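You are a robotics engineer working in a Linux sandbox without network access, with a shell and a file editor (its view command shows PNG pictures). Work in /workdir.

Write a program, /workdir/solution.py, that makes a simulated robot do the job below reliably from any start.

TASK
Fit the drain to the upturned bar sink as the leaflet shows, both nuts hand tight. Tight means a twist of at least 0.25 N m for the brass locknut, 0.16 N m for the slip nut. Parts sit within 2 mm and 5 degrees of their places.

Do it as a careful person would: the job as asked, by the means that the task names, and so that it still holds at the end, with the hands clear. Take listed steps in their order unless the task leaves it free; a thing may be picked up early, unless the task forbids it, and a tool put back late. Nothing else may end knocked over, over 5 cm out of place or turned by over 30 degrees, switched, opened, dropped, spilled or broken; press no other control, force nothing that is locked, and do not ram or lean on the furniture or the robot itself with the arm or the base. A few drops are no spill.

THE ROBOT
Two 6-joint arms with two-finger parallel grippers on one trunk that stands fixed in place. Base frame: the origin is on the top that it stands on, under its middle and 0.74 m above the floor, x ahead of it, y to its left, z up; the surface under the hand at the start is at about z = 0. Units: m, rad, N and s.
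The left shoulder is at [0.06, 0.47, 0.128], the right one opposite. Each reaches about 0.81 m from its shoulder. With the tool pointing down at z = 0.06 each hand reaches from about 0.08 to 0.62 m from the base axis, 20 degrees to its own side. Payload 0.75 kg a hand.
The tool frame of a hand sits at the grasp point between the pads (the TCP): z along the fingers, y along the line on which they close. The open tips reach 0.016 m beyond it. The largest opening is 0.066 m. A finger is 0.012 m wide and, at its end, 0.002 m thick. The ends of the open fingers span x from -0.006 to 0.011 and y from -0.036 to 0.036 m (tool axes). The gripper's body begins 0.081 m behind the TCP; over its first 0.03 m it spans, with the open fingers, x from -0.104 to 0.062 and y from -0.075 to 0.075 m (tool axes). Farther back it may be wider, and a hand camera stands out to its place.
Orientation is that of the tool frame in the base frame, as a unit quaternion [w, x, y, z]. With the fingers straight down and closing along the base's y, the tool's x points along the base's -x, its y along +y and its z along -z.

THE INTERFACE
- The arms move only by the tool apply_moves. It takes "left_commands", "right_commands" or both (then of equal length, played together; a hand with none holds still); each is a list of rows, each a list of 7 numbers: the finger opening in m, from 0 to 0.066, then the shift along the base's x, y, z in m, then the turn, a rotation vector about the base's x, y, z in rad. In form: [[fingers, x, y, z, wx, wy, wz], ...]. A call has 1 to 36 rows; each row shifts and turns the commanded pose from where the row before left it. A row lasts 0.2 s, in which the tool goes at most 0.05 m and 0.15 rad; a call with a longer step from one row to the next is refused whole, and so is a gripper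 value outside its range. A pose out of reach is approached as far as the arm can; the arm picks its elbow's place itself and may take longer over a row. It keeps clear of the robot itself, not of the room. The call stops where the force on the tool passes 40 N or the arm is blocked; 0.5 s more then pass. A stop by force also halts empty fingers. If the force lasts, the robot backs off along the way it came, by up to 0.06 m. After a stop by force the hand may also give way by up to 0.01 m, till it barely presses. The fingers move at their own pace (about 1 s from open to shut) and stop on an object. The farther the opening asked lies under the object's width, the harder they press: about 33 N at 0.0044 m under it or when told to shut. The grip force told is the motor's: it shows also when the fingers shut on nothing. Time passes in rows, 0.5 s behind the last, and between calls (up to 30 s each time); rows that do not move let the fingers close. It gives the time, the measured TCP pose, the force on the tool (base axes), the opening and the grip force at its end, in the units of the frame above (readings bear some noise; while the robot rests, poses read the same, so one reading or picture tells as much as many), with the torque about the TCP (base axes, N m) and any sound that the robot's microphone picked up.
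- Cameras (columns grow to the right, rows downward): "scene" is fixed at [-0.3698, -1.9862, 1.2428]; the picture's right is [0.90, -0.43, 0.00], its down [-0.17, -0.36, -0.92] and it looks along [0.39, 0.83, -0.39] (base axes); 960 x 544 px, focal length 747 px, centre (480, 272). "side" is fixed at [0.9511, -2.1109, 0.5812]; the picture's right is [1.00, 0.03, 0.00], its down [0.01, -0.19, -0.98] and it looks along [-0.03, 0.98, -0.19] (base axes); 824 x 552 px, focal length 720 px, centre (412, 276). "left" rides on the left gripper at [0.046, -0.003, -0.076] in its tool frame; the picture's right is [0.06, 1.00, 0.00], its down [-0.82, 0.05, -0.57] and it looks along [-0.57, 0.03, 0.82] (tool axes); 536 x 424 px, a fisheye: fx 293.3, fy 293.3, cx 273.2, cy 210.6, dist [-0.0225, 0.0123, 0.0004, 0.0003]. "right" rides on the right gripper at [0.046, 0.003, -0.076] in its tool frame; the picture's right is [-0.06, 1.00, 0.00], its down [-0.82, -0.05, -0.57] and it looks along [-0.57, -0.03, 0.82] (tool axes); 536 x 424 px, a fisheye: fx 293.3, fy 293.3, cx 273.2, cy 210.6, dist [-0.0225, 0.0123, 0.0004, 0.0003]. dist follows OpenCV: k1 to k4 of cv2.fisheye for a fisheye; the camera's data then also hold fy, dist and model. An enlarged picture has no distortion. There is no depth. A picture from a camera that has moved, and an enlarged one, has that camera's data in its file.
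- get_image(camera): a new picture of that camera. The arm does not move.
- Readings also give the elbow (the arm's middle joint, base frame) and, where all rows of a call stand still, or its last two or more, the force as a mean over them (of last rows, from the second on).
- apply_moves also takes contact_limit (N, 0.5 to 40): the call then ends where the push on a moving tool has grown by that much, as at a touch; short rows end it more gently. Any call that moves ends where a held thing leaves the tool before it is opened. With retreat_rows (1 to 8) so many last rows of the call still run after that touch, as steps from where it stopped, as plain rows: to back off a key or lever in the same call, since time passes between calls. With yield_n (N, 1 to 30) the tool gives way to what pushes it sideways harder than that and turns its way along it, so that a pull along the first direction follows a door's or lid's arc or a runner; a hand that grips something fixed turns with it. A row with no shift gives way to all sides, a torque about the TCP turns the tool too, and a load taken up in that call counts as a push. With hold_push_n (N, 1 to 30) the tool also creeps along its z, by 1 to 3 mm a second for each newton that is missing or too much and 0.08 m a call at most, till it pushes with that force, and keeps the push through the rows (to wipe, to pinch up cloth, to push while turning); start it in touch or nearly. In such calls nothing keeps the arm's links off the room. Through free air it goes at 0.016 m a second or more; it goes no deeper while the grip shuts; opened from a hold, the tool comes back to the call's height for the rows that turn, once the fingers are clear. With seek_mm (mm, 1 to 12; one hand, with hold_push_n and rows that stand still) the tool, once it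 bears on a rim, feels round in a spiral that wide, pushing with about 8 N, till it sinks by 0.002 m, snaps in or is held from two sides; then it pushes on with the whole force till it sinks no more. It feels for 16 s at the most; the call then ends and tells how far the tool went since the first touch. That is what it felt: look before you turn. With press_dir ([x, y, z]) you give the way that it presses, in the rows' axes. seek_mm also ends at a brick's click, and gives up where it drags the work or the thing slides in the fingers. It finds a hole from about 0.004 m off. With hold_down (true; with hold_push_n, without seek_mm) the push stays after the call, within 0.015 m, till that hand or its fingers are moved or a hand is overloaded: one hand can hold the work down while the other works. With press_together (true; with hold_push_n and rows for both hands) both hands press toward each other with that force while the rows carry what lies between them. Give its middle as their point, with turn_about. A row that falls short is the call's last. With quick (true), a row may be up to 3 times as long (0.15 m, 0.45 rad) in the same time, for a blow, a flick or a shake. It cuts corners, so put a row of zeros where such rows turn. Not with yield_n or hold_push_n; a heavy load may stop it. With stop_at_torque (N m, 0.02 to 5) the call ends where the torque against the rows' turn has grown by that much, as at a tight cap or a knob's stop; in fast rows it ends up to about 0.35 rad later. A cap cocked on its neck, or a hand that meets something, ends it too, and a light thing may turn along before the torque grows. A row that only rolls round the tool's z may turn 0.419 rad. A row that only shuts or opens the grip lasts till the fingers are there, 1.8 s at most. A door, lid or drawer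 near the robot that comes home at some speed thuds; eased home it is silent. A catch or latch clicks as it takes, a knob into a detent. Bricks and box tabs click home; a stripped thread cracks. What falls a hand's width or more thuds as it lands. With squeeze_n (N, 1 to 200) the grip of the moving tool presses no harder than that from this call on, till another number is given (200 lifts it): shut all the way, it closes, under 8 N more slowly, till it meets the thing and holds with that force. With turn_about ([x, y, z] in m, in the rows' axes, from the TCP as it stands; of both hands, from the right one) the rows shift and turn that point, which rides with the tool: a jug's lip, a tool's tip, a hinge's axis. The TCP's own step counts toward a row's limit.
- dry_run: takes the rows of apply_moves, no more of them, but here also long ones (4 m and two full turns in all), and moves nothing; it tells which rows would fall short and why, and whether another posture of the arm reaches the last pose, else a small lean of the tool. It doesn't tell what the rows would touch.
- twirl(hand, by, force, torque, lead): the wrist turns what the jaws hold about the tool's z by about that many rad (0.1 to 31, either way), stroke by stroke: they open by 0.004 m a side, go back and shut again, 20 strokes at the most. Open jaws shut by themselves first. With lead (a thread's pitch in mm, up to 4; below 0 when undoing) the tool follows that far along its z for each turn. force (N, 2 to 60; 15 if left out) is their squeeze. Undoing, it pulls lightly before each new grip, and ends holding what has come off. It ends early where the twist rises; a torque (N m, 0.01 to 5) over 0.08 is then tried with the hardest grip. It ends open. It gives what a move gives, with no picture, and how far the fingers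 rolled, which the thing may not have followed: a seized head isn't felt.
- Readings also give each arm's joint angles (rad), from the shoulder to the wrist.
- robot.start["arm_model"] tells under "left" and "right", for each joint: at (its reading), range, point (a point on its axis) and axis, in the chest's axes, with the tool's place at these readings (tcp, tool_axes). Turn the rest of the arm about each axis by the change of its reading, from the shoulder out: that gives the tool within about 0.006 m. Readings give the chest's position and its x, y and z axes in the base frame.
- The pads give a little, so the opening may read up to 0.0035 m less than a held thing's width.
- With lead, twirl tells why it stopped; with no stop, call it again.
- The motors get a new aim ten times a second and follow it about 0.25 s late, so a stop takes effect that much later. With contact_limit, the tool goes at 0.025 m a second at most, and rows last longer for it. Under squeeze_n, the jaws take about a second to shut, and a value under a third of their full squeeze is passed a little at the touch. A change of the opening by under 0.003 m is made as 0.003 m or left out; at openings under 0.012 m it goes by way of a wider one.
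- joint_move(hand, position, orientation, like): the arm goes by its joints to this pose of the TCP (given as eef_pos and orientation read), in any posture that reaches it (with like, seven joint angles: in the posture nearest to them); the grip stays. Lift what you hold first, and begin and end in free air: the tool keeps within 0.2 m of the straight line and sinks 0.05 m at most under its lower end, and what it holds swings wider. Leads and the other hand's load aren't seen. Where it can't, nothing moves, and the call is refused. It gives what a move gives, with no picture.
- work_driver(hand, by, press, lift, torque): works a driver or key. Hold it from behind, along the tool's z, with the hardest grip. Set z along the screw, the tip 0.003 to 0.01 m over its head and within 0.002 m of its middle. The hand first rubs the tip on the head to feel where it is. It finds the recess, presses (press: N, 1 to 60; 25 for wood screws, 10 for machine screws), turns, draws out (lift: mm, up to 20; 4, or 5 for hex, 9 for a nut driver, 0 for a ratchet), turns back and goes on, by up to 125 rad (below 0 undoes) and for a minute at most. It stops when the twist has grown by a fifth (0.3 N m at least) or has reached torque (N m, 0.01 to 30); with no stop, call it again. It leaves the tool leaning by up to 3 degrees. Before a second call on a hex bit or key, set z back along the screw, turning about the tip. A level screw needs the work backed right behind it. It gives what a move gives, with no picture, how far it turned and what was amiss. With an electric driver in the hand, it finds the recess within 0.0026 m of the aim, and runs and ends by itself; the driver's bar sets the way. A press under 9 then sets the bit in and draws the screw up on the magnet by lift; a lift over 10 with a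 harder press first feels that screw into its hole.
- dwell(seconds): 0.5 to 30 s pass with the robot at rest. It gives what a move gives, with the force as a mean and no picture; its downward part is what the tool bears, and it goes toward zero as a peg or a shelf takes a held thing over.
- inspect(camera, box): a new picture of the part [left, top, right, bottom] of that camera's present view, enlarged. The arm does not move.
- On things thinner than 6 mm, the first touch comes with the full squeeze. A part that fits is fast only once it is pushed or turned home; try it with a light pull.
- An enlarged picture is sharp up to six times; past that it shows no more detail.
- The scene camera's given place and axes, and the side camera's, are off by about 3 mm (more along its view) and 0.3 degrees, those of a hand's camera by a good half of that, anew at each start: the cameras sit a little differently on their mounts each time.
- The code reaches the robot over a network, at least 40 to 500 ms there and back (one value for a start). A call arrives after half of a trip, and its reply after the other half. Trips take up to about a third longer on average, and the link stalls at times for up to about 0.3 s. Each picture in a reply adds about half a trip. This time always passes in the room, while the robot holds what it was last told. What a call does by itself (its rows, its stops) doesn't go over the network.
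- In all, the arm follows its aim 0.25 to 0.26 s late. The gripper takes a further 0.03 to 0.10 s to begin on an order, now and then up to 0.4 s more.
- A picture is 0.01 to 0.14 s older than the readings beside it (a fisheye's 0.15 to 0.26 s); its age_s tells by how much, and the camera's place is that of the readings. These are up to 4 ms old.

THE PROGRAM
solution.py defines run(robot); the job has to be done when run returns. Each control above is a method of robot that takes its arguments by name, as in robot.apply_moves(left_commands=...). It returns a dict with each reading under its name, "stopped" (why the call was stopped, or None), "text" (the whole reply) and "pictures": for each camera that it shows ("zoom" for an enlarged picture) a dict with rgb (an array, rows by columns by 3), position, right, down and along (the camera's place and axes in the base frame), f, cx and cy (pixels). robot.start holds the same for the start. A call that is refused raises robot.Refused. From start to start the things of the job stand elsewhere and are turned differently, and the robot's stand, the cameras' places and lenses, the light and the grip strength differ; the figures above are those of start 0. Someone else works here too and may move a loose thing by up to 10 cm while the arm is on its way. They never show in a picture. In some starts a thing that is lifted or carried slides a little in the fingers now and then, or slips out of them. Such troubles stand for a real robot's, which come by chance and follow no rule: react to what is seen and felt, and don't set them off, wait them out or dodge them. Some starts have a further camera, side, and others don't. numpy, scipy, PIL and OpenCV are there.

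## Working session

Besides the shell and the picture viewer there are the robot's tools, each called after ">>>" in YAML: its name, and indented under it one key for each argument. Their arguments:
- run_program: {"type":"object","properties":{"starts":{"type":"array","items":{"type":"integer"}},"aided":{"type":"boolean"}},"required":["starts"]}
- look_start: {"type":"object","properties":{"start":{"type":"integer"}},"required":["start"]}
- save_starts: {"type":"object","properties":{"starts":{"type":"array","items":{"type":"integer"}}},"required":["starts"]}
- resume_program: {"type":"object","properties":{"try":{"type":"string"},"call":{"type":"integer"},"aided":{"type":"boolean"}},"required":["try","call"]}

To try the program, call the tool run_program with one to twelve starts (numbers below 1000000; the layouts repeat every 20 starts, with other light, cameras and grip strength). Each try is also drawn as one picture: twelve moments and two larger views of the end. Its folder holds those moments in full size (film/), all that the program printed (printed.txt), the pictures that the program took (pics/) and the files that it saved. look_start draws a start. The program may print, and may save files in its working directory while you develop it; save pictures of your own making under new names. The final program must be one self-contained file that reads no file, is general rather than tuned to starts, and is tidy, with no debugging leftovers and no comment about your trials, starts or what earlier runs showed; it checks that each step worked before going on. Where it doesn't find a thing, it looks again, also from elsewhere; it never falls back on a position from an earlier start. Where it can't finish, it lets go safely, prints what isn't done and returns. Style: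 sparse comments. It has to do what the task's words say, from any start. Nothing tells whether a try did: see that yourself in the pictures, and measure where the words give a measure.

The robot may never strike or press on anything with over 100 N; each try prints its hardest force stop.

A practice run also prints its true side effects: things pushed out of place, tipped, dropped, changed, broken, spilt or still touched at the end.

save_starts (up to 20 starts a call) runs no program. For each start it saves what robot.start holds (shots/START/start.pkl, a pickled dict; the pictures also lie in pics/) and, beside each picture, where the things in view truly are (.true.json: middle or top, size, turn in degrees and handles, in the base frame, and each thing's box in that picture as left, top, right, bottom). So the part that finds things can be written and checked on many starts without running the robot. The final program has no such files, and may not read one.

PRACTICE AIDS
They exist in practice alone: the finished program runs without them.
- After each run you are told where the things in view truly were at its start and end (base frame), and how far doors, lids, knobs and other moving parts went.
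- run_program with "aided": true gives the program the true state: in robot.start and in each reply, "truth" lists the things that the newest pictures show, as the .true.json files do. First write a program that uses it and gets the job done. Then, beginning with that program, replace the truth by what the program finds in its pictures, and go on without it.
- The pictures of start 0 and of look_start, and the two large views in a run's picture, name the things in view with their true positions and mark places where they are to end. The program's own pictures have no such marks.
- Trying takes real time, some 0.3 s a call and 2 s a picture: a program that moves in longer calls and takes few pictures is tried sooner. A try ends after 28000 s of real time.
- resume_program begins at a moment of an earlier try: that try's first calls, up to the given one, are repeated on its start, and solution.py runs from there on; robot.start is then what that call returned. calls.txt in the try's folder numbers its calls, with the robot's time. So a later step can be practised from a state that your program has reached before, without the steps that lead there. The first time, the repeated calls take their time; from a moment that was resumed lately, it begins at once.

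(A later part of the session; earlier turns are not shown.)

```bash
cd /workdir/dev; cat m_top.py; cat m_fit.py
```

```text
class Job(Handling):
    """The steps of the leaflet."""

    def on_drain(self, part):
        """How a part sits on the drain, in the sink's frame; None if it isn't seen there."""
        S = self.find_sink()
        guesses = [upright(UP * height) for height in part.rests]
        if part in (self.gasket, self.washer):
            guesses += [frame(turn(way), -0.027 * UP) for way in circle(6) * 0.35]
        view = self.hand.look(apply(S, UP * (part.rests[0] + part.shape.foot / 2)), max(0.055, -0.65 * part.shape.foot))
        S = self.fit_sink(view, S, spread(0.001, 0.001, 0.005, 0.005))[0]
        others = [(SHANK, S)] + [(other.shape, lifted(S, height)) for other, height in self.stack.items()]
        fits = [fit(view, [part.shape], S @ E, spread(0.001, 0.003, 0.1 if tilt(E) else 0.04), others) for E in guesses]
        T, support = max(fits, key=lambda found: found[1])
        E = inverse(S) @ T
        note("  on drain", part.name, support, stands_out(view, part.shape, T, others), E[:3, 3] * 1e3, np.degrees(E[:2, 2]), np.array([f[1] for f in fits]) * 100, tr(part.name))
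        return E if support > 0.45 and np.hypot(*E[:2, 3]) < 0.006 else None

    def settle(self, part):
        """Checks whether a part is on the drain, and helps it down where it has caught."""
        for yaw in (None, 0.0, 0.9, -0.9) if part is not self.slip_nut else (0.0, 0.9, -0.9):
            if yaw is not None:
                self.use(self.left if part.seat else self.hand).fingers(OPEN)
                self.face(apply(self.sink, UP * max(0, part.rests[0] / 2)), 0.11, yaw, 0.7)
            E = self.on_drain(part)
            if E is not None:
                break
        else:
            return False
        if part in (self.gasket, self.washer) and (tilt(E) > 0.1 or E[2, 3] > part.rests[0] + 0.004):
            self.unhang(E)
        else:
            self.stack[part] = E[2, 3] if part.seat else part.rests[0]
            self.mark_sink(self.sink)
            self.misses = 0
            snapshot(self, part.name[:4] + "_on")
        return True

    def come_over(self, yaw, opening, height):
        """The left hand upright over the drain, its fingertips on either side of it at a height."""
        hand = self.use(self.left)
        hand.fingers(opening)
        self.travel(hand.nearest(frame(pointing(yaw), apply(self.sink, 0.045 * UP)))[0])
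        self.target = self.find_sink()
        for tips in (0.012, height):
            R = swing(UP, self.target[:3, 2]) @ pointing(yaw)
            hand.line(frame(R, apply(self.target, (tips + 0.016) * UP)), step=0.004)
            self.compare()

    def unhang(self, E):
        """Presses on the high side of a ring that has caught on the shank's ledge, and draws it to the middle."""
        low = unit((E[:3, 2] + E[:3, 3] / 0.05) * [1, 1, 0])
        way, facing = self.sink[:3, :3] @ low, self.left.bearing(self.sink[:3, 3])
        self.come_over(facing + (np.arctan2(way[1], way[0]) - facing) % np.pi - np.pi / 2, 0.058, -0.003)
        at = self.lower(0.005 * low - 0.01 * UP, 0.0008)
        for aside, height in ((5, -15), (5, -19), (5, -22), (5, -25), (2, -25), (0, -25), (0, -30), (0, -35)):
            off = (aside * low + height * UP) / 1000 - at
            at = self.nudge(np.r_[off[:2], np.clip(off[2], -0.005, 0)])
            note("    ring", tr("gasket"))
        self.hand.fingers(OPEN)
        self.withdraw()

    def see_nut(self, part):
        """Sights the drain, and how far down a nut has come on it."""
        view = self.hand.look(apply(self.target, UP * (self.stack[part] - 0.01)), 0.075)
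        S, support = self.fit_sink(view, self.target, spread(0.002, 0.0015, 0.012, 0.015))
        others = [(SHANK, S)] + [(other.shape, lifted(S, z)) for other, z in self.stack.items() if other is not part]
        T, share = fit(view, [part.shape], lifted(S, self.stack[part]), spread(0.0007, 0.0015, 0.01), others)
        E = inverse(S) @ T
        note("  nut", E[:3, 3] * 1e3, share, support, "S", S[:3, 3] * 1e3, "tool", apply(inverse(S) @ self.hand.pose, 0.016 * UP if part is self.locknut else part.hold(0.62)[:3, 3]) * 1e3, tr(part.name) and (tr(part.name)[1][1], TRUTH[part.name.split()[-1]]['yaw'], tr("sink")[0][:2]))
        if min(support, share) < 0.3:
            raise Failed(f"the {part.name} is not to be seen on the drain")
        self.target, self.stack[part] = S, E[2, 3]
        return S

    def clasp(self, part, squeeze):
        self.hand.fingers(0.0, squeeze)
        if abs(self.hand.width - part.width) > 0.005:
            raise Failed(f"the fingers missed the {part.name}")

    def twist_felt(self, part):
        """The steady torque with which a nut resists being screwed down."""
        self.hand.rows(np.zeros((3, 6)))
        note("   felt", self.hand.torque[2], self.hand.width * 1e3)
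        if abs(self.hand.width - part.width) > 0.005:
            raise Failed(f"the fingers have slid off the {part.name}")
        return self.hand.torque[2]

    def tighten_locknut(self):
        """Rolls the locknut down from above, slowly when it is near its seat."""
        part, hand = self.locknut, self.left
        self.come_over(hand.bearing(self.sink[:3, 3]), OPEN, self.stack[part] + 0.006)
        for _ in range(12):
            hand.roll(hand.q[5] - 2.8)
            self.see_nut(part)
            self.lower(UP * (self.stack[part] - 0.008), 0.0012)
            near = self.stack[part] < part.seat + 0.0035
            self.clasp(part, 28 if near else 20)
            try:
                for by in [1.7] * 3 if near else [5.2]:
                    if self.twist_felt(part) < 0.25:
                        hand.roll(by, 0.05 if near else 0.4, stop_at_torque=0.3)
            except Stopped:
                pass
            for _ in range(6 if near else 0):
                if self.twist_felt(part) > 0.45:
                    return
                hand.roll(0.025)
            hand.fingers(OPEN)
        raise Failed("the locknut does not get tight")

    def tighten_slip_nut(self):
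        """Swings the leaning hand round the tube. A first swing with open fingers learns the way and the idle torque."""
        part, hand = self.slip_nut, self.use(self.left)
        hold, facing = part.hold(part.lean), hand.bearing(self.sink[:3, 3])

        def goal(S, yaw):
            return grip(lifted(S, self.stack[part]), hold, facing + yaw)

        def sweep(S, start, end):
            hand.line(*[goal(S, yaw) for yaw in np.linspace(start, end, int(abs(end - start) / 0.1) + 2)[1:]])

        hand.fingers(OPEN)
        self.travel(lifted(goal(self.sink, 0), -0.08))
        self.target = self.find_sink()
        for back in (0.04, 0.015, 0.0):
            hand.line(lifted(goal(self.target, 0), -back), step=0.005)
            self.see_nut(part)
        stops, last = [], 0.0
        for yaw in np.linspace(1.4, -1.4, 5):
            sweep(self.target, last, yaw)
            stops.append((last, yaw, hand.torque[2], self.see_nut(part)))
            last = yaw
        for _ in range(22):
            sweep(stops[2][3], last, 0.0)
            sweep(stops[0][3], 0.0, stops[0][1])
            if np.linalg.norm((self.see_nut(part) - stops[0][3])[:2, 3]) > 0.005:
                raise Failed("the sink has shifted")
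            self.clasp(part, 13)
            for start, last, idle, S in stops[1:]:
                sweep(S, start, last)
                note("   swung", hand.torque[2] - idle)
                if hand.torque[2] - idle > 0.18 and self.stack[part] < part.seat + 0.0025:
                    self.clasp(part, 24)
                    for _ in range(6):
                        if self.twist_felt(part) - idle > 0.4:
                            return
                        point = apply(hand.pose, hold[:3, 3])
                        hand.line(upright(point, -0.03) @ shifted(hand.pose, -point))
                    break
            hand.fingers(OPEN)
        raise Failed("the slip nut does not get tight")

    def tighten(self, part):
        if part is self.locknut:
            self.tighten_locknut()
        else:
            self.tighten_slip_nut()
        self.hand.fingers(OPEN)
        self.see_nut(part)
        self.withdraw()
        if abs(self.stack[part] - part.seat) > 0.0025:
            raise Failed(f"the {part.name} is tight, but not at its seat")
        self.tight.append(part)
        snapshot(self, part.name[:4] + "_tight")

    def undone(self):
        return [part for part in self.parts if part not in self.stack or part.seat and part not in self.tight]

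    def step(self, part):
        if self.held and (self.held is not part or self.misses >= 2):
            self.put_back()
        elif self.held:
            self.put(part)
        elif part in self.stack:
            self.tighten(part)
        elif part.pose is not None:
            self.fetch(part)
        elif part.last is None or np.linalg.norm((part.last - self.sink[:3, 3])[:2]) > 0.06 or not self.settle(part):
            self.search(part)

    def put_back(self):
        spots = [T for T in self.free_spots(self.held) if self.stance(self.hand, T, self.hold, 0.03, self.held)[0] < 2]
        if not spots:
            raise Failed(f"there is no place to put the {self.held.name} down")
        self.set_down(spots[0])
        self.misses = 0

    def recover(self, part):
        """Gets the hand clear after a failed step, and drops what is no longer sure."""
        hand = self.hand
        if self.held and hand.width < 0.4 * self.held.width:
            self.held.last, self.held = hand.pose[:3, 3], None
        self.misses += self.held is not None
        if not self.held and hand.opening == 0:
            hand.fingers(OPEN)
        if part in self.stack:
            del self.stack[part]
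            self.mark(part, None)
        if hand.pose[2, 3] < 0.3:
            self.withdraw()

    def work(self):
        for _ in range(90):
            if not self.undone():
                return
            part = self.undone()[0]
            try:
                if self.board is None:
                    self.prepare()
                    snapshot(self, "prep")
                self.step(part)
            except Failed as reason:
                print(f"Trying again: {reason}.")
                note("FAILED", reason)
                with suppress(Failed):
                    self.recover(part)

    def finish(self):
        for step in (self.put_back, self.let_go):
            if self.held:
                with suppress(Failed):
                    step()
        with suppress(Failed):
            self.park()
        for part in self.undone():
            print(f"Not done: the {part.name} is not {'tight' if part in self.stack else 'fitted'}.")


class Handling(Bench):
    """Picking parts up and bringing them onto the drain."""

    def stance(self, hand, T, hold, rise, part=None):
        """The cost and the yaw of the best way to hold a part at T; with the part named, the fingers need room too."""
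        best, own = (np.inf, 0.0), [part.name] if part else []
        for by in sorted(np.arange(-3, 3.1, 0.2), key=abs):
            cost, yaw = 0.08 * abs(by), hand.bearing(T[:3, 3]) + by
            if cost >= best[0]:
                break
            G = grip(T, hold, yaw)
            q = hand.posture(G)
            if q is None or hand.posture(shifted(G, T[:3, 2] * rise)) is None:
                continue
            cost += 0.5 * (max(0, 0.025 - self.room.clearance(hand, q, BODY, own)) / 0.017) ** 2
            if part:
                fingers = apply(G, finger_points(part.opening))
                cost += 0.5 * (max(0, 0.006 - self.room.distance(fingers, own + ["table", "board"]).min()) / 0.005) ** 2
                cost += 30 * max(0, 0.002 - self.room.distance(fingers, own).min())
            best = min(best, (cost, yaw))
        return best

    def plan(self, part, T, goal, hands):
        """The cheapest way to take a part from T to a goal: cost, hand, hold and yaw."""
        best = (np.inf, None, None, 0.0)
        for lean, hand in product(np.arange(0, 1.01, 0.1), hands):
            cost, hold = lean + 4 * max(0, lean - part.lean), part.hold(lean)
            if cost < best[0]:
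                cost += self.stance(hand, goal, hold, 0.04)[0]
            if cost < best[0]:
                here, yaw = self.stance(hand, T, hold, part.dip + 0.03, part)
                if cost + here < best[0]:
                    best = (cost + here, hand, hold, yaw)
        return best

    def free_spots(self, part):
        """Places on the board where the part could stand, those nearest to the left arm first."""
        P = apply(self.board, grid(range(-40, 101, 20), range(-60, 61, 20), [8]))
        P = P[self.room.distance(P, [part.name, "board", "table"]) > part.shape.radius + 0.012]
        P = P[np.argsort(np.linalg.norm(P - self.left.shoulder, axis=1))]
        return [upright([x, y, self.board[2, 3] - part.shape.foot]) for x, y, _ in P]

    def goal(self, part):
        return lifted(self.sink, (self.tailpiece.rests[0] if part is self.slip_nut else 0) - part.lead[2])

    def fetch(self, part):
        """Gets a part into a hand that can fit it; where neither reaches both, the right hands it on by the board."""
        best = self.plan(part, part.pose, self.goal(part), (self.left, self.right))
        note("plan", part.name, best[0], best[1] and best[1].name, best[1] and np.degrees(np.arccos(-best[2][2, 2])), np.degrees(best[3]))
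        if best[0] > part.lean + 0.3:
            onward = [(self.plan(part, T, self.goal(part), [self.left])[0], T) for T in self.free_spots(part)[:12]]
            cost, spot = min(onward, key=lambda way: way[0], default=(np.inf, None))
            first = self.plan(part, part.pose, spot, [self.right]) if cost < np.inf else (np.inf,)
            note("relay", cost, first[0], None if spot is None else spot[:3, 3] * 1e3)
            if 0.15 + cost + first[0] < best[0]:
                self.pick(part, *first[1:])
                self.set_down(spot)
                best = self.plan(part, part.pose, self.goal(part), (self.left, self.right))
        if best[1] is None:
            raise Failed(f"the {part.name} is out of reach")
        self.pick(part, *best[1:])

    def sight(self, part, across=0.003):
        T, support = self.refit(part, part.zoom(self.hand, part.pose), part.pose, across, 0.003)
        note("  sight", support, T[:3, 3] * 1e3, np.degrees(tilt(T)), "err", err(part, T), "F", self.hand.force)
        if support < 0.42:
            self.mark(part, None)
            raise Failed(f"the {part.name} is not where it was")
        self.mark(part, T)
        return T

    def descend(self, goal, axis, touch=9.0):
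        """Down to a pose in short steps, or until the tool bears on something."""
        hand = self.hand
        free = min(hand.force[2], 6.0)
        for _ in range(12):
            left = (hand.pose[:3, 3] - goal[:3, 3]) @ axis
            if left < 0.0008 or hand.force[2] > free + touch:
                break
            hand.line(shifted(goal, axis * max(0, left - max(0.004, left / 3))), step=0.003)
        note("  down", twist(hand.pose, goal)[:3] * 1e3, hand.force)

    def pick(self, part, hand, hold, yaw):
        self.use(hand).fingers(part.opening)
        T = part.pose
        self.travel(grip(lifted(T, part.dip + 0.03), hold, yaw))
        self.mark(part, fit(hand.look(), [part.shape], T, spread(0.006, 0.004, 0.02), self.around(part))[0])
        for height in (part.dip + 0.015, part.dip + 0.005, part.dip / 2)[:3 if part.dip > 0.02 else 2]:
            hand.line(grip(lifted(self.sight(part), height), hold, yaw), step=0.006)
        T = self.sight(part, 0.002)
        self.descend(grip(T, hold, yaw), T[:3, 2])
        T = self.sight(part, 0.002)
        off = twist(hand.pose, grip(T, hold, yaw))[:3]
        note("  off", off @ hand.pose[:3, :3] * 1e3, off * 1e3)
        down = off @ T[:3, 2] < -0.0015 and hand.force[2] < 10
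        if down or np.linalg.norm(np.cross(off, T[:3, 2])) > 0.002:
            hand.nudge(off if down else off - T[:3, 2] * (off @ T[:3, 2]), hold[:3, 3])
        hand.fingers(0.0, part.squeeze)
        if abs(hand.width - part.width) > 0.004:
            note("  width", hand.width * 1e3)
            hand.fingers(part.opening)
            raise Failed(f"the fingers missed the {part.name}")
        self.held, self.hold = part, hold_of(hand.pose, T)
        self.mark(part, None)
        hand.line(shifted(hand.pose, T[:3, 2] * 0.035), step=0.008)
        self.see_held()

    def see_held(self, view=None, others=()):
        """Where the part sits in the fingers now."""
        part, hand = self.held, self.hand
        if hand.width < part.width * 0.4:
            raise Failed(f"the {part.name} has slipped out")
        close = view is not None
        view = view or part.zoom(hand, hand.pose @ self.hold)
        guess = hand.pose @ self.hold
        T, support = fit(view, [part.shape], guess, spread(0.001, 0.001, 0.02) if close else spread(0.002, 0.003, 0.05), others)
        if support < 0.55:
            U, share = fit(view, [part.shape], guess, spread(0.003, part.dip / 4 + 0.002, 0.15), others)
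            if share > support + 0.05:
                T, support = U, share
        if not close: note("  held", support, hold_of(hand.pose, T)[:3, 3] * 1e3, np.degrees(np.arcsin(hold_of(hand.pose, T)[:2, 2])), hand.width * 1e3)
        self.part_support = support
        if support < 0.33:
            raise Failed(f"the {part.name} is not to be seen in the fingers")
        self.hold = hold_of(hand.pose, T)

    def let_go(self):
        part, hand = self.held, self.hand
        self.mark(part, hand.pose @ self.hold)
        self.held = None
        hand.fingers(0.016 if part.wall else part.opening)
        self.withdraw()

    def set_down(self, spot):
        yaw = self.stance(self.hand, spot, self.hold, 0.03, self.held)[1]
        self.travel(grip(lifted(spot, 0.03), self.hold, yaw))
        self.hand.line(grip(lifted(spot, 0.012), self.hold, yaw), step=0.005)
        self.descend(grip(spot, self.hold, yaw), UP, 6.0)
        self.let_go()

    def lead(self):
        """The point that goes first, in the tool's frame."""
        return apply(self.hold, self.held.lead) if self.held else 0.016 * UP

    def compare(self):
        """The leading point in the frame of what it goes onto, both from one picture."""
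        hand = self.hand
        if self.held is self.slip_nut:
            view = hand.look(apply(hand.pose @ self.hold, -0.02 * UP), 0.05)
            self.see_held(view, [(TAILPIECE, self.target)])
            self.target, support = fit(view, [TAILPIECE], self.target, spread(0.002, 0.002, 0.015), self.around(self.tailpiece))
        else:
            view = hand.look(apply(self.target, -0.01 * UP), 0.06 if self.held else 0.075)
            if self.held:
                self.see_held(view, [(SHANK, self.target)])
            self.target, support = self.fit_sink(view, self.target, spread(0.002, 0.0012, 0.01, 0.012))
        E = inverse(self.target) @ hand.pose
        note("  rel", apply(E, self.lead()) * 1e3, np.degrees((E @ self.hold if self.held else E)[:2, 2]), self.part_support if self.held else '', support, "H", self.lead() * 1e3, "S", self.target[:3, 3] * 1e3, deg(self.target[:3, :3])[:2], "F", hand.force)
        if support < 0.3:
            raise Failed("the drain is not to be seen")
        return apply(E, self.lead())

    def nudge(self, by):
        self.hand.nudge(self.target[:3, :3] @ by, self.lead())
        return self.compare()

    def lower(self, aim, tolerance, play=0.0025):
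        """Guides the leading point down to a place in the target's frame; it sinks only while it is near that line."""
        at, stuck = self.compare(), 0
        for _ in range(20):
            off = aim - at
            aside = np.hypot(*off[:2])
            if aside < tolerance and off[2] > -0.0012:
                return at
            if aside > 0.015 or stuck == 3:
                break
            off[2] = np.clip(0.8 * off[2], -0.006, 0) if aside < play else 0
            last, at = at, self.nudge(off * min(1, 0.007 / np.linalg.norm(off)))
            if off[2] < -0.0025:
                stuck = stuck + 1 if at[2] > last[2] - 0.0007 else 0
        raise Failed(f"the {self.hand.name} hand does not get down to its place")

    def insert(self, lead_in, depth):
        """Into a close fit: the part is tipped, its low edge goes in first, and that draws the rest to the middle."""
        for _ in range(5):
            at = self.lower(0.0022 * lead_in + 0.003 * UP, 0.0008, 0.002)
            at = self.nudge(-0.0008 * lead_in - 0.0015 * UP - at)
            for _ in range(8):
                if at[2] < 0.001 - depth:
                    break
                last, at = at, self.nudge(np.r_[-0.5 * at[:2], max(-0.003 if at[2] > -0.004 else -0.005, -depth - at[2])])
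                if at[2] > last[2] - 0.0005:
                    break
            note("  IN?", at * 1e3)
            if at[2] < -0.004:
                return
            self.nudge(0.0022 * lead_in + 0.007 * UP - at)
        raise Failed(f"the {self.held.name} does not go in")

    def put(self, part):
        hand, goal = self.hand, self.goal(part)
        cost, yaw = self.stance(hand, goal, self.hold, 0.04)
        if cost > 2:
            raise Failed(f"the {part.name} sits badly in the fingers")
        side = turn(UP * yaw)[:, 1]
        tipped = turn(np.cross(UP, side) * part.tip)

        def over(target, height):
            R = tipped @ target[:3, :3]
            return grip(frame(R, apply(target, UP * height) - R @ part.lead), self.hold, yaw)

        self.travel(over(lifted(goal, part.lead[2]), 0.04))
        self.see_held()
        if part is self.slip_nut:
            self.target = fit(hand.look(), [TAILPIECE], self.tailpiece.pose, spread(0.004, 0.003, 0.03), self.around(self.tailpiece))[0]
        else:
            self.target = self.find_sink()
        self.compare()
        hand.line(over(self.target, 0.028 if part is self.slip_nut else 0.02), step=0.004)
        snapshot(self, part.name[:4] + "_over")
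        if part is self.gasket:
            tips = apply(inverse(self.hold), grid((-2.3, 8.3), [0], [16]))[:, 2].min()
            self.lower(UP * max(0.002, 0.004 + part.shape.foot - tips), 0.0008)
        elif part.tip:
            self.insert(self.target[:3, :3].T @ side * (1 if part is self.slip_nut else -1), 0.014 if part is self.slip_nut else 0.007)
        else:
            self.lower(-0.013 * UP, 0.0007)
        snapshot(self, part.name[:4] + "_down")
        self.let_go()
        self.mark(part, None)
```

```bash
cd /workdir/dev; cat m_job.py m_room.py m_hand.py
```

```text
@dataclass(eq=False)
class Part:
    name: str
    shape: Lathe
    rests: tuple  # heights over the shank's top at which its own top may come to rest, the proper one first
    width: float
    inset: float  # how far below its top the pads meet it
    dip: float  # how far below its top the fingertips reach
    lean: float  # the greatest lean of the hand that leaves a good view
    squeeze: float
    opening: float = OPEN
    wall: float = 0.0  # the radius of its wall, if it is held by that
    tip: float = 0.0  # how far it is tipped to start it into a close fit
    seat: float = None  # of a nut, the height of its top when it is screwed home
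    pose: np.ndarray = None
    last: np.ndarray = None

    @property
    def lead(self):
        """The middle of the edge that meets the drain first."""
        return UP * self.shape.tubes[-1 if self.tip else 0, 2]

    def hold(self, lean):
        """Its pose in the frame of a tool that leans from its axis."""
        R, x = pointing(0, lean), 0.003 + 0.002 * lean
        z = 0.016 - (self.dip - self.inset - (0.0083 - x) * np.sin(lean)) / np.cos(lean)
        return inverse(frame(R, -UP * self.inset - R @ [x, self.wall, z]))

    def zoom(self, hand, T):
        return hand.look(apply(T, UP * self.shape.foot / 2), max(0.045, -0.65 * self.shape.foot))


def grip(T, hold, yaw):
    """The pose of a tool that holds a round part at T."""
    return frame(swing(UP, T[:3, 2]) @ turn(UP * yaw), T[:3, 3]) @ inverse(hold)


def hold_of(tool, T):
    R = tool[:3, :3].T @ T[:3, :3]
    return frame(R @ turn(UP * np.arctan2(-R[1, 0], R[1, 1])), apply(inverse(tool), T[:3, 3]))


def spread(across, along, tip, yaw=0.0):
    return [across, across, along, tip, tip, yaw]


class Bench:
    """The two hands and what they know of the workplace."""

    def __init__(self, robot):
        self.left, self.right = Hand(robot, "left"), Hand(robot, "right")
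        self.hand, self.room = self.left, Room()
        self.gasket = Part("gasket", GASKET, (-0.0414, -0.0175), 0.0058, 0.0015, 0.0065, 0.7, 12, 0.024, wall=0.0271)
        self.washer = Part("washer", WASHER, (-0.039, -0.019), 0.059, 0.001, 0.008, 0.7, 14)
        self.locknut = Part("locknut", LOCKNUT, (-0.017, -0.024, -0.009), 0.0575, 0.004, 0.01, 0.7, 20, seat=-0.025)
        self.tailpiece = Part("tailpiece", TAILPIECE, (0.1,), 0.0305, 0.05, 0.06, 0.8, 25, 0.05, tip=0.11)
        self.slip_nut = Part("slip nut", SLIP_NUT, (0.016, 0.01), 0.0495, 0.007, 0.015, 0.62, 20, tip=0.12, seat=0.008)
        self.parts = [self.gasket, self.washer, self.locknut, self.tailpiece, self.slip_nut]
        self.sink = self.board = self.held = self.hold = None
        self.stack, self.tight, self.sights, self.misses = {}, [], [], 0

    def use(self, hand):
        if hand is not self.hand:
            self.park()
            self.hand = hand
        return hand

    def park(self):
        self.travel(frame(pointing(0), [0.3, self.hand.shoulder[1], 0.28]))

    def travel(self, goal):
        points = np.vstack([BODY, finger_points(self.hand.width)])
        if self.held:
            shape = self.held.shape
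            points = np.vstack([points] + [apply(self.hold, circle(8) * shape.radius + UP * z)
                                           for z in np.linspace(shape.foot, shape.top, 3)])
        self.hand.follow(self.room.route(self.hand, goal, points))

    def withdraw(self):
        up = shifted(self.hand.pose, UP * (0.035 if self.held else 0.025))
        self.hand.line(up, self.hand.nearest(lifted(up, -0.045))[0], step=0.012)

    def face(self, point, back, yaw=0.0, lean=0.0):
        """Points the hand at something from some way back, or from as near as it gets."""
        R = pointing(self.hand.bearing(point) + yaw, lean)
        self.travel(self.hand.nearest(frame(R, point - R @ [-0.2 * back, 0, back]))[0])

    def mark(self, part, T):
        part.pose = T
        self.room.solids.pop(part.name, None)
        if T is not None:
            part.last = T[:3, 3]
            self.room.put_round(part.name, T, part.shape.radius, part.shape.foot, 0)

    def mark_sink(self, S):
        self.sink = level(S, SHANK_TOP)
        self.room.put_sink(self.sink)
        for part, height in self.stack.items():
            self.mark(part, lifted(self.sink, height))

    def around(self, but=None):
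        """The shapes that may hide something."""
        found = [(part.shape, part.pose) for part in self.parts if part is not but and part.pose is not None]
        return found + ([(self.held.shape, self.hand.pose @ self.hold)] if self.held not in (None, but) else [])

    def fit_sink(self, view, S, loose):
        shapes = [PADS, SHANK] + [part.shape.at(height) for part, height in self.stack.items() if part.shape.foot < -0.01]
        others = [(part.shape, lifted(S, height)) for part, height in self.stack.items() if part.shape.foot > -0.01]
        others += [(self.held.shape, self.hand.pose @ self.hold)] if self.held else []
        return fit(view, shapes, S, loose, others)

    def see_sink(self):
        """The sink as the hand sees it from where it is; None if it doesn't."""
        view, S, support = self.hand.look(), None, 0.0
        if self.sink is not None:
            S, support = self.fit_sink(view, self.sink, spread(0.007, 0.006, 0.04, 0.05))
        if support < 0.5:
            yaw = 0.0 if self.sink is None else heading(self.sink)
            for by, (T, _) in product((0, 0.35, -0.35, 0.7, -0.7, 1.05, -1.05, 1.5), scan(view, [SHANK], SHANK_TOP, count=3)):
                T, share = self.fit_sink(view, upright(T[:3, 3], yaw + by), spread(0.005, 0.008, 0.05, 0.12))
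                if share > support:
                    S, support = T, share
                if support > 0.6:
                    break
        if support > 0.35:
            S, support = self.fit_sink(self.hand.look(apply(S, -0.03 * UP), 0.09), S, spread(0.002, 0.002, 0.015, 0.015))
        note("sink", support, None if S is None else S[:3, 3] * 1e3, None if S is None else deg(S[:3, :3]))
        return S if support > 0.4 else None

    def seek_sink(self):
        """Looks for the sink from one place after another."""
        places = [(0.28, 0.11), (0.36, 0.1), (0.2, 0.1), (0.28, 0.0), (0.3, 0.22), (0.42, 0.0), (0.15, 0.2)]
        for lean, (x, y) in product((0.0, 0.4), places if self.sink is None else [self.sink[:2, 3], *places]):
            try:
                self.face(np.array([x, y, SHANK_TOP]), 0.22 if self.tailpiece in self.stack else 0.17, lean=lean)
            except Failed:
                continue
            S = self.see_sink()
            if S is not None:
                return S
        raise Failed("the sink is not to be seen")

    def find_sink(self):
        S = self.see_sink()
        if S is None:
            self.withdraw()
            self.mark_sink(self.seek_sink())
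            raise Failed("the sink was lost from view")
        self.mark_sink(S)
        return S

    def calibrate(self, S):
        """Adds a sight of the sink, which stands level, and solves for the zero errors of all joints."""
        self.sights.append((self.hand, self.hand.q - self.hand.bias, inverse(self.hand.pose) @ S))

        def misfit(x):
            sink = upright([x[12], x[13], SHANK_TOP], x[14])
            errors = [twist(sink, hand.forward(q + (x[:6] if hand is self.left else x[6:12]))[0] @ seen)
                      for hand, q, seen in self.sights]
            return np.r_[(np.array(errors) / ([0.001] * 3 + [0.007] * 3)).ravel(), x[:12] / np.tile([0.025] * 5 + [0.08], 2)]

        known = S if self.sink is None else self.sink
        x = least_squares(misfit, np.r_[self.left.bias, self.right.bias, known[:2, 3], heading(known)], loss="soft_l1", f_scale=2).x
        self.left.rebias(x[:6])
        self.right.rebias(x[6:12])
        self.mark_sink(upright([x[12], x[13], 0], x[14]))
        note("  cal", x[:12] * 1e3, x[12:14] * 1e3, np.degrees(x[14]), misfit(x)[-18:-12])
        self.last_misfit = misfit(x)

    def prepare(self):
        for hand in (self.right, self.left):
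            self.hand = hand
            for _ in range(3):
                if hand.find_fingers():
                    break
                hand.roll(0.5)
            if hand is self.right:
                self.park()
        self.calibrate(self.seek_sink())
        for hand, views in ((self.left, ((0.05, 0, 0), (0.05, 1.2, 0.55), (0.05, 0, 0.55), (0.05, -1.2, 0.55))),
                            (self.right, ((0.12, 0, 0.3), (0.07, 0.3, 0.55), (0.07, -0.3, 0.55)))):
            self.use(hand)
            for k, (back, yaw, lean) in enumerate(views):
                self.face(apply(self.sink, 0.02 * UP), back, yaw, lean)
                if k == 0:
                    hand.gauge()
                S = self.see_sink()
                if S is not None:
                    self.calibrate(S)
        note("misfit", self.last_misfit[:-12].reshape(-1, 6), "friction", self.left.friction, self.right.friction)
        self.survey()

    def survey(self):
        """Finds the board and the parts."""
        middle = self.sink[:3, 3] * [1, 1, 0] - [0.02, 0.26, 0]
        for dx, dy, yaw in ((0, 0, 0.3), (0.06, 0, 0), (-0.06, -0.05, 0.3), (0, -0.12, 0), (0.12, -0.1, -0.3)):
            self.face(middle + [dx, dy, 0], 0.27, yaw)
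            view = self.hand.look()
            for part in self.parts:
                if part.pose is None:
                    self.spot(part, view)
            if self.board is None and self.see_board(view):
                middle = self.board[:3, 3]
            if self.board is not None and all(part.pose is not None for part in self.parts):
                return
        if self.board is None:
            raise Failed("the board is not to be seen")

    def see_board(self, view):
        """Finds the board, with its x away from the rails on which the rings lie."""
        for T, _ in scan(view, [BOARD], 0.012, np.arange(0, np.pi, 0.08), 0.006, count=2):
            T, support = fit(view, [BOARD], T, spread(0.006, 0.003, 0.015, 0.05))
            note("board", support, T[:3, 3] * 1e3, deg(T[:3, :3]))
            if support > 0.6:
                self.board = upright([*T[:2, 3], 0.012], np.arctan(T[1, 0] / T[0, 0]))
                rings = [ring.pose[:3, 3] for ring in (self.gasket, self.washer) if ring.pose is not None]
                if len(rings) == 2 and apply(inverse(self.board), rings)[:, 0].min() > 0.05:
                    self.board = self.board @ upright([0, 0, 0], np.pi)
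                self.room.put_board(self.board)
                return True
        return False

    def refit(self, part, view, T, across, along):
        """Fits a part as it was thought to lie, and else as if it had tipped."""
        others = self.around(part)
        T1, support = fit(view, [part.shape], T, spread(across, along, 0.03), others)
        if support < 0.62 and part is not self.tailpiece:
            for way in ((0, 0, 0), *circle(4) * 0.3):
                guess = frame(turn(way), T[:3, 3])
                T2, share = fit(view, [part.shape], guess, spread(across + 0.001, along + 0.002, 0.1), others)
                if share > support + 0.08:
                    T1, support = T2, share - 0.04
        return T1, support

    def spot(self, part, view, floor=0.01):
        """Looks for a part all over a wide picture, and makes sure of it in an enlarged one."""
        shapes = [TAILPIECE, BORE] if part is self.tailpiece else [part.shape]
        for T, score in scan(view, shapes, floor - part.shape.foot + 0.003):
            sight = np.linspace(view.eye, apply(T, UP * (part.shape.foot + 0.015)), 40)
            taken = any(np.linalg.norm((other.pose - T)[:2, 3]) < 0.025 for other in self.parts if other.pose is not None)
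            if score < 0.4 or taken or self.room.distance(sight, [other.name for other in self.parts]).min() < -0.005:
                continue
            T, support = fit(view, [part.shape], T, spread(0.004, 0.007, 0.03), self.around(part))
            close = part.zoom(self.hand, T)
            T, support = self.refit(part, close, T, 0.002, 0.004)
            note("spot", part.name, score, support, stands_out(close, part.shape, T, self.around(part)), T[:3, 3] * 1e3, np.degrees(tilt(T)), "err", err(part, T))
            if support > 0.5:
                self.mark(part, T)
                return True
        return False

    def search(self, part):
        """Looks for a part round where it was last, then all over the bench."""
        sink, board = self.sink[:3, 3], self.board[:3, 3]
        places = [board if part.last is None else part.last, board, board + [0.1, 0.03, 0], board + [-0.1, 0.03, 0],
                  board + [0, -0.15, 0], sink, sink + [0.15, -0.08, 0], sink + [-0.15, -0.05, 0], sink + [0, 0.18, 0],
                  sink + [0.15, 0.08, 0]]
        for yaw, (x, y, _) in product((0.0, 0.9), places):
            self.use(self.right if y < sink[1] - 0.1 else self.left)
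            try:
                self.hand.fingers(OPEN)
                self.face(np.array([x, y, 0.03]), 0.24 if self.hand is self.right else 0.3, yaw)
            except Failed:
                continue
            view = self.hand.look()
            if self.spot(part, view) or self.spot(part, view, SHANK_TOP + SHANK.foot):
                return
        raise Failed(f"the {part.name} is not to be seen")


def grid(*axes):
    return np.array(list(product(*axes)), float) / 1000


BODY = np.vstack([grid((-30, 0, 30), np.linspace(-75, 75, 7), (-73, -115)),
                  grid((45, 62), (-25, 0, 25), (-70, -115)),
                  grid((-55, -80, -104), (-30, 0, 30), (-84, -140))])


def finger_points(opening):
    half = 500 * opening
    return np.vstack([grid((0.166 * z - 5, 13 - 0.3 * z), np.outer((1, -1), (half, half + 11 - 0.55 * z)).flat, [z])
                      for z in (16, 5, -15, -45)])


class Room:
    """What the arms have to keep clear of, as boxes with rounded upright edges."""

    def __init__(self):
        self.solids = {}
        self.put("table", np.eye(4), 2, 2, -1, 0)
        self.put("post", np.eye(4), 0.055, 0.055, 0, 1, 0.055)

    def put(self, name, T, x, y, foot, top, corner=0.0):
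        self.solids[name] = inverse(lifted(T, (foot + top) / 2)), np.array([x, y]) - corner, (top - foot) / 2, corner

    def put_round(self, name, T, radius, foot, top):
        self.put(name, T, radius, radius, foot, top, radius)

    def put_sink(self, S):
        self.put("rim", S, 0.13, 0.13, -SHANK_TOP, 0.006 - SHANK_TOP, 0.03)
        self.put("wall", S, 0.11, 0.11, -SHANK_TOP, -0.09, 0.03)
        self.put("sink", S, 0.1, 0.1, -0.09, SHANK.foot, 0.03)
        self.put_round("shank", S, 0.023, SHANK.foot, 0)

    def put_board(self, B):
        self.put("board", B, 0.13, 0.095, -0.012, 0)
        for y in (-0.064, -0.032, 0.032, 0.064):
            self.put(f"rail {y}", shifted(B, B[:3, :2] @ [-0.083, y]), 0.0385, 0.004, 0, 0.009)
        edge = apply(B, grid((-130, 130), (-95, 95), [0]))[:, 0].max()
        back = frame(turn([0, 0.44, 0]), [edge + 0.01, B[1, 3], 0])
        self.put("leaflet", shifted(back, back[:3, 0] * 0.1), 0.1, 0.25, 0, 0.3)

    def distance(self, P, without=()):
        nearest = np.full(len(P), 9.0)
        for name, (T, half, height, corner) in self.solids.items():
            if name not in without:
                X = np.abs(apply(T, P))
                side = X[:, :2] - half
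                side = np.linalg.norm(np.maximum(side, 0), axis=1) + np.minimum(side.max(1), 0) - corner
                over = X[:, 2] - height
                outside = np.hypot(np.maximum(side, 0), np.maximum(over, 0))
                nearest = np.minimum(nearest, outside + np.minimum(np.maximum(side, over), 0))
        return nearest

    def clearance(self, arm, q, points, without=()):
        """How near the arm, and some points that ride with its tool, come to anything."""
        T, _, joints = arm.chain(q)
        links = np.vstack([np.linspace(joints[2], joints[4], 8), apply(T, [[0, 0, -0.15]])])
        d = self.distance(np.vstack([links, apply(T, points)]), without)
        d[:len(links)] -= 0.04
        return d.min()

    def route(self, arm, goal, points):
        """Joint angles, row by row, on the lowest arch that keeps well clear."""
        end = arm.posture(goal)
        if end is None:
            raise Failed(f"the {arm.name} arm cannot reach there")
        routes = []
        for height in (0.0, 0.12, 0.18, 0.24, 0.3, 0.36):
            tops = [arm.nearest(shifted(T, UP * (height - T[2, 3])))[1] for T in (arm.pose, goal) if T[2, 3] < height]
            stops = [arm.q, *(q for q in tops if q is not None), end]
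            path = [q for a, b in zip(stops, stops[1:])
                    for q in np.linspace(a, b, int(np.abs((b - a) / [0.08, 0.07, 0.08, 0.13, 0.13, 0.13]).max()) + 2)[1:]]
            dense = [q for a, b in zip([arm.q] + path, path) for q in ((a + b) / 2, b)]
            clear = np.array([self.clearance(arm, q, points) for q in dense])
            routes.append(((np.maximum(0.035 - clear, 0) ** 2).sum() + 2e-6 * len(path), clear, path))
            if clear.min() > 0.035:
                break
        _, clear, path = min(routes, key=lambda route: route[0])
        if clear.min() < min(0.003, clear[0] - 0.002):
            raise Failed(f"the {arm.name} arm has no free way there")
        return path + [end, end]


class Hand(Arm):
    """An arm with its camera, whose place on the gripper is taken from where it sees the fingertips."""

    def __init__(self, robot, name):
        super().__init__(robot, name)
        picture = robot.start["pictures"][name]
        self.told = self.mount = inverse(self.pose) @ camera_of(picture)
        self.lens = View(picture, np.eye(4), self.told, OPEN)

    def find_fingers(self):
        view = self.look()
        T, support = fit(view, [finger_edges(self.width)], view.tool, [0.002] * 3 + [0] * 3, fingers=False)
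        if support > 0.6:
            self.mount = inverse(T) @ view.pose
        return support > 0.6

    def look(self, at=None, radius=0.045):
        """A wide picture, or an enlarged one of the ball round a point."""
        if at is None:
            picture = self.robot.get_image(camera=self.name)["pictures"][self.name]
        else:
            lens, at = self.lens, apply(inverse(self.pose), at)
            half = np.clip(lens.f * radius / np.linalg.norm(at - lens.eye), 45, 205)
            middle = np.clip(lens.project(at), half + 1, lens.size - half - 1)
            box = [int(v) for v in (*(middle - half), *(middle + half))]
            picture = self.robot.inspect(camera=self.name, box=box)["pictures"]["zoom"]
        self.place(camera_of(picture) @ inverse(self.told))
        return View(picture, self.pose, self.mount, self.width)
```

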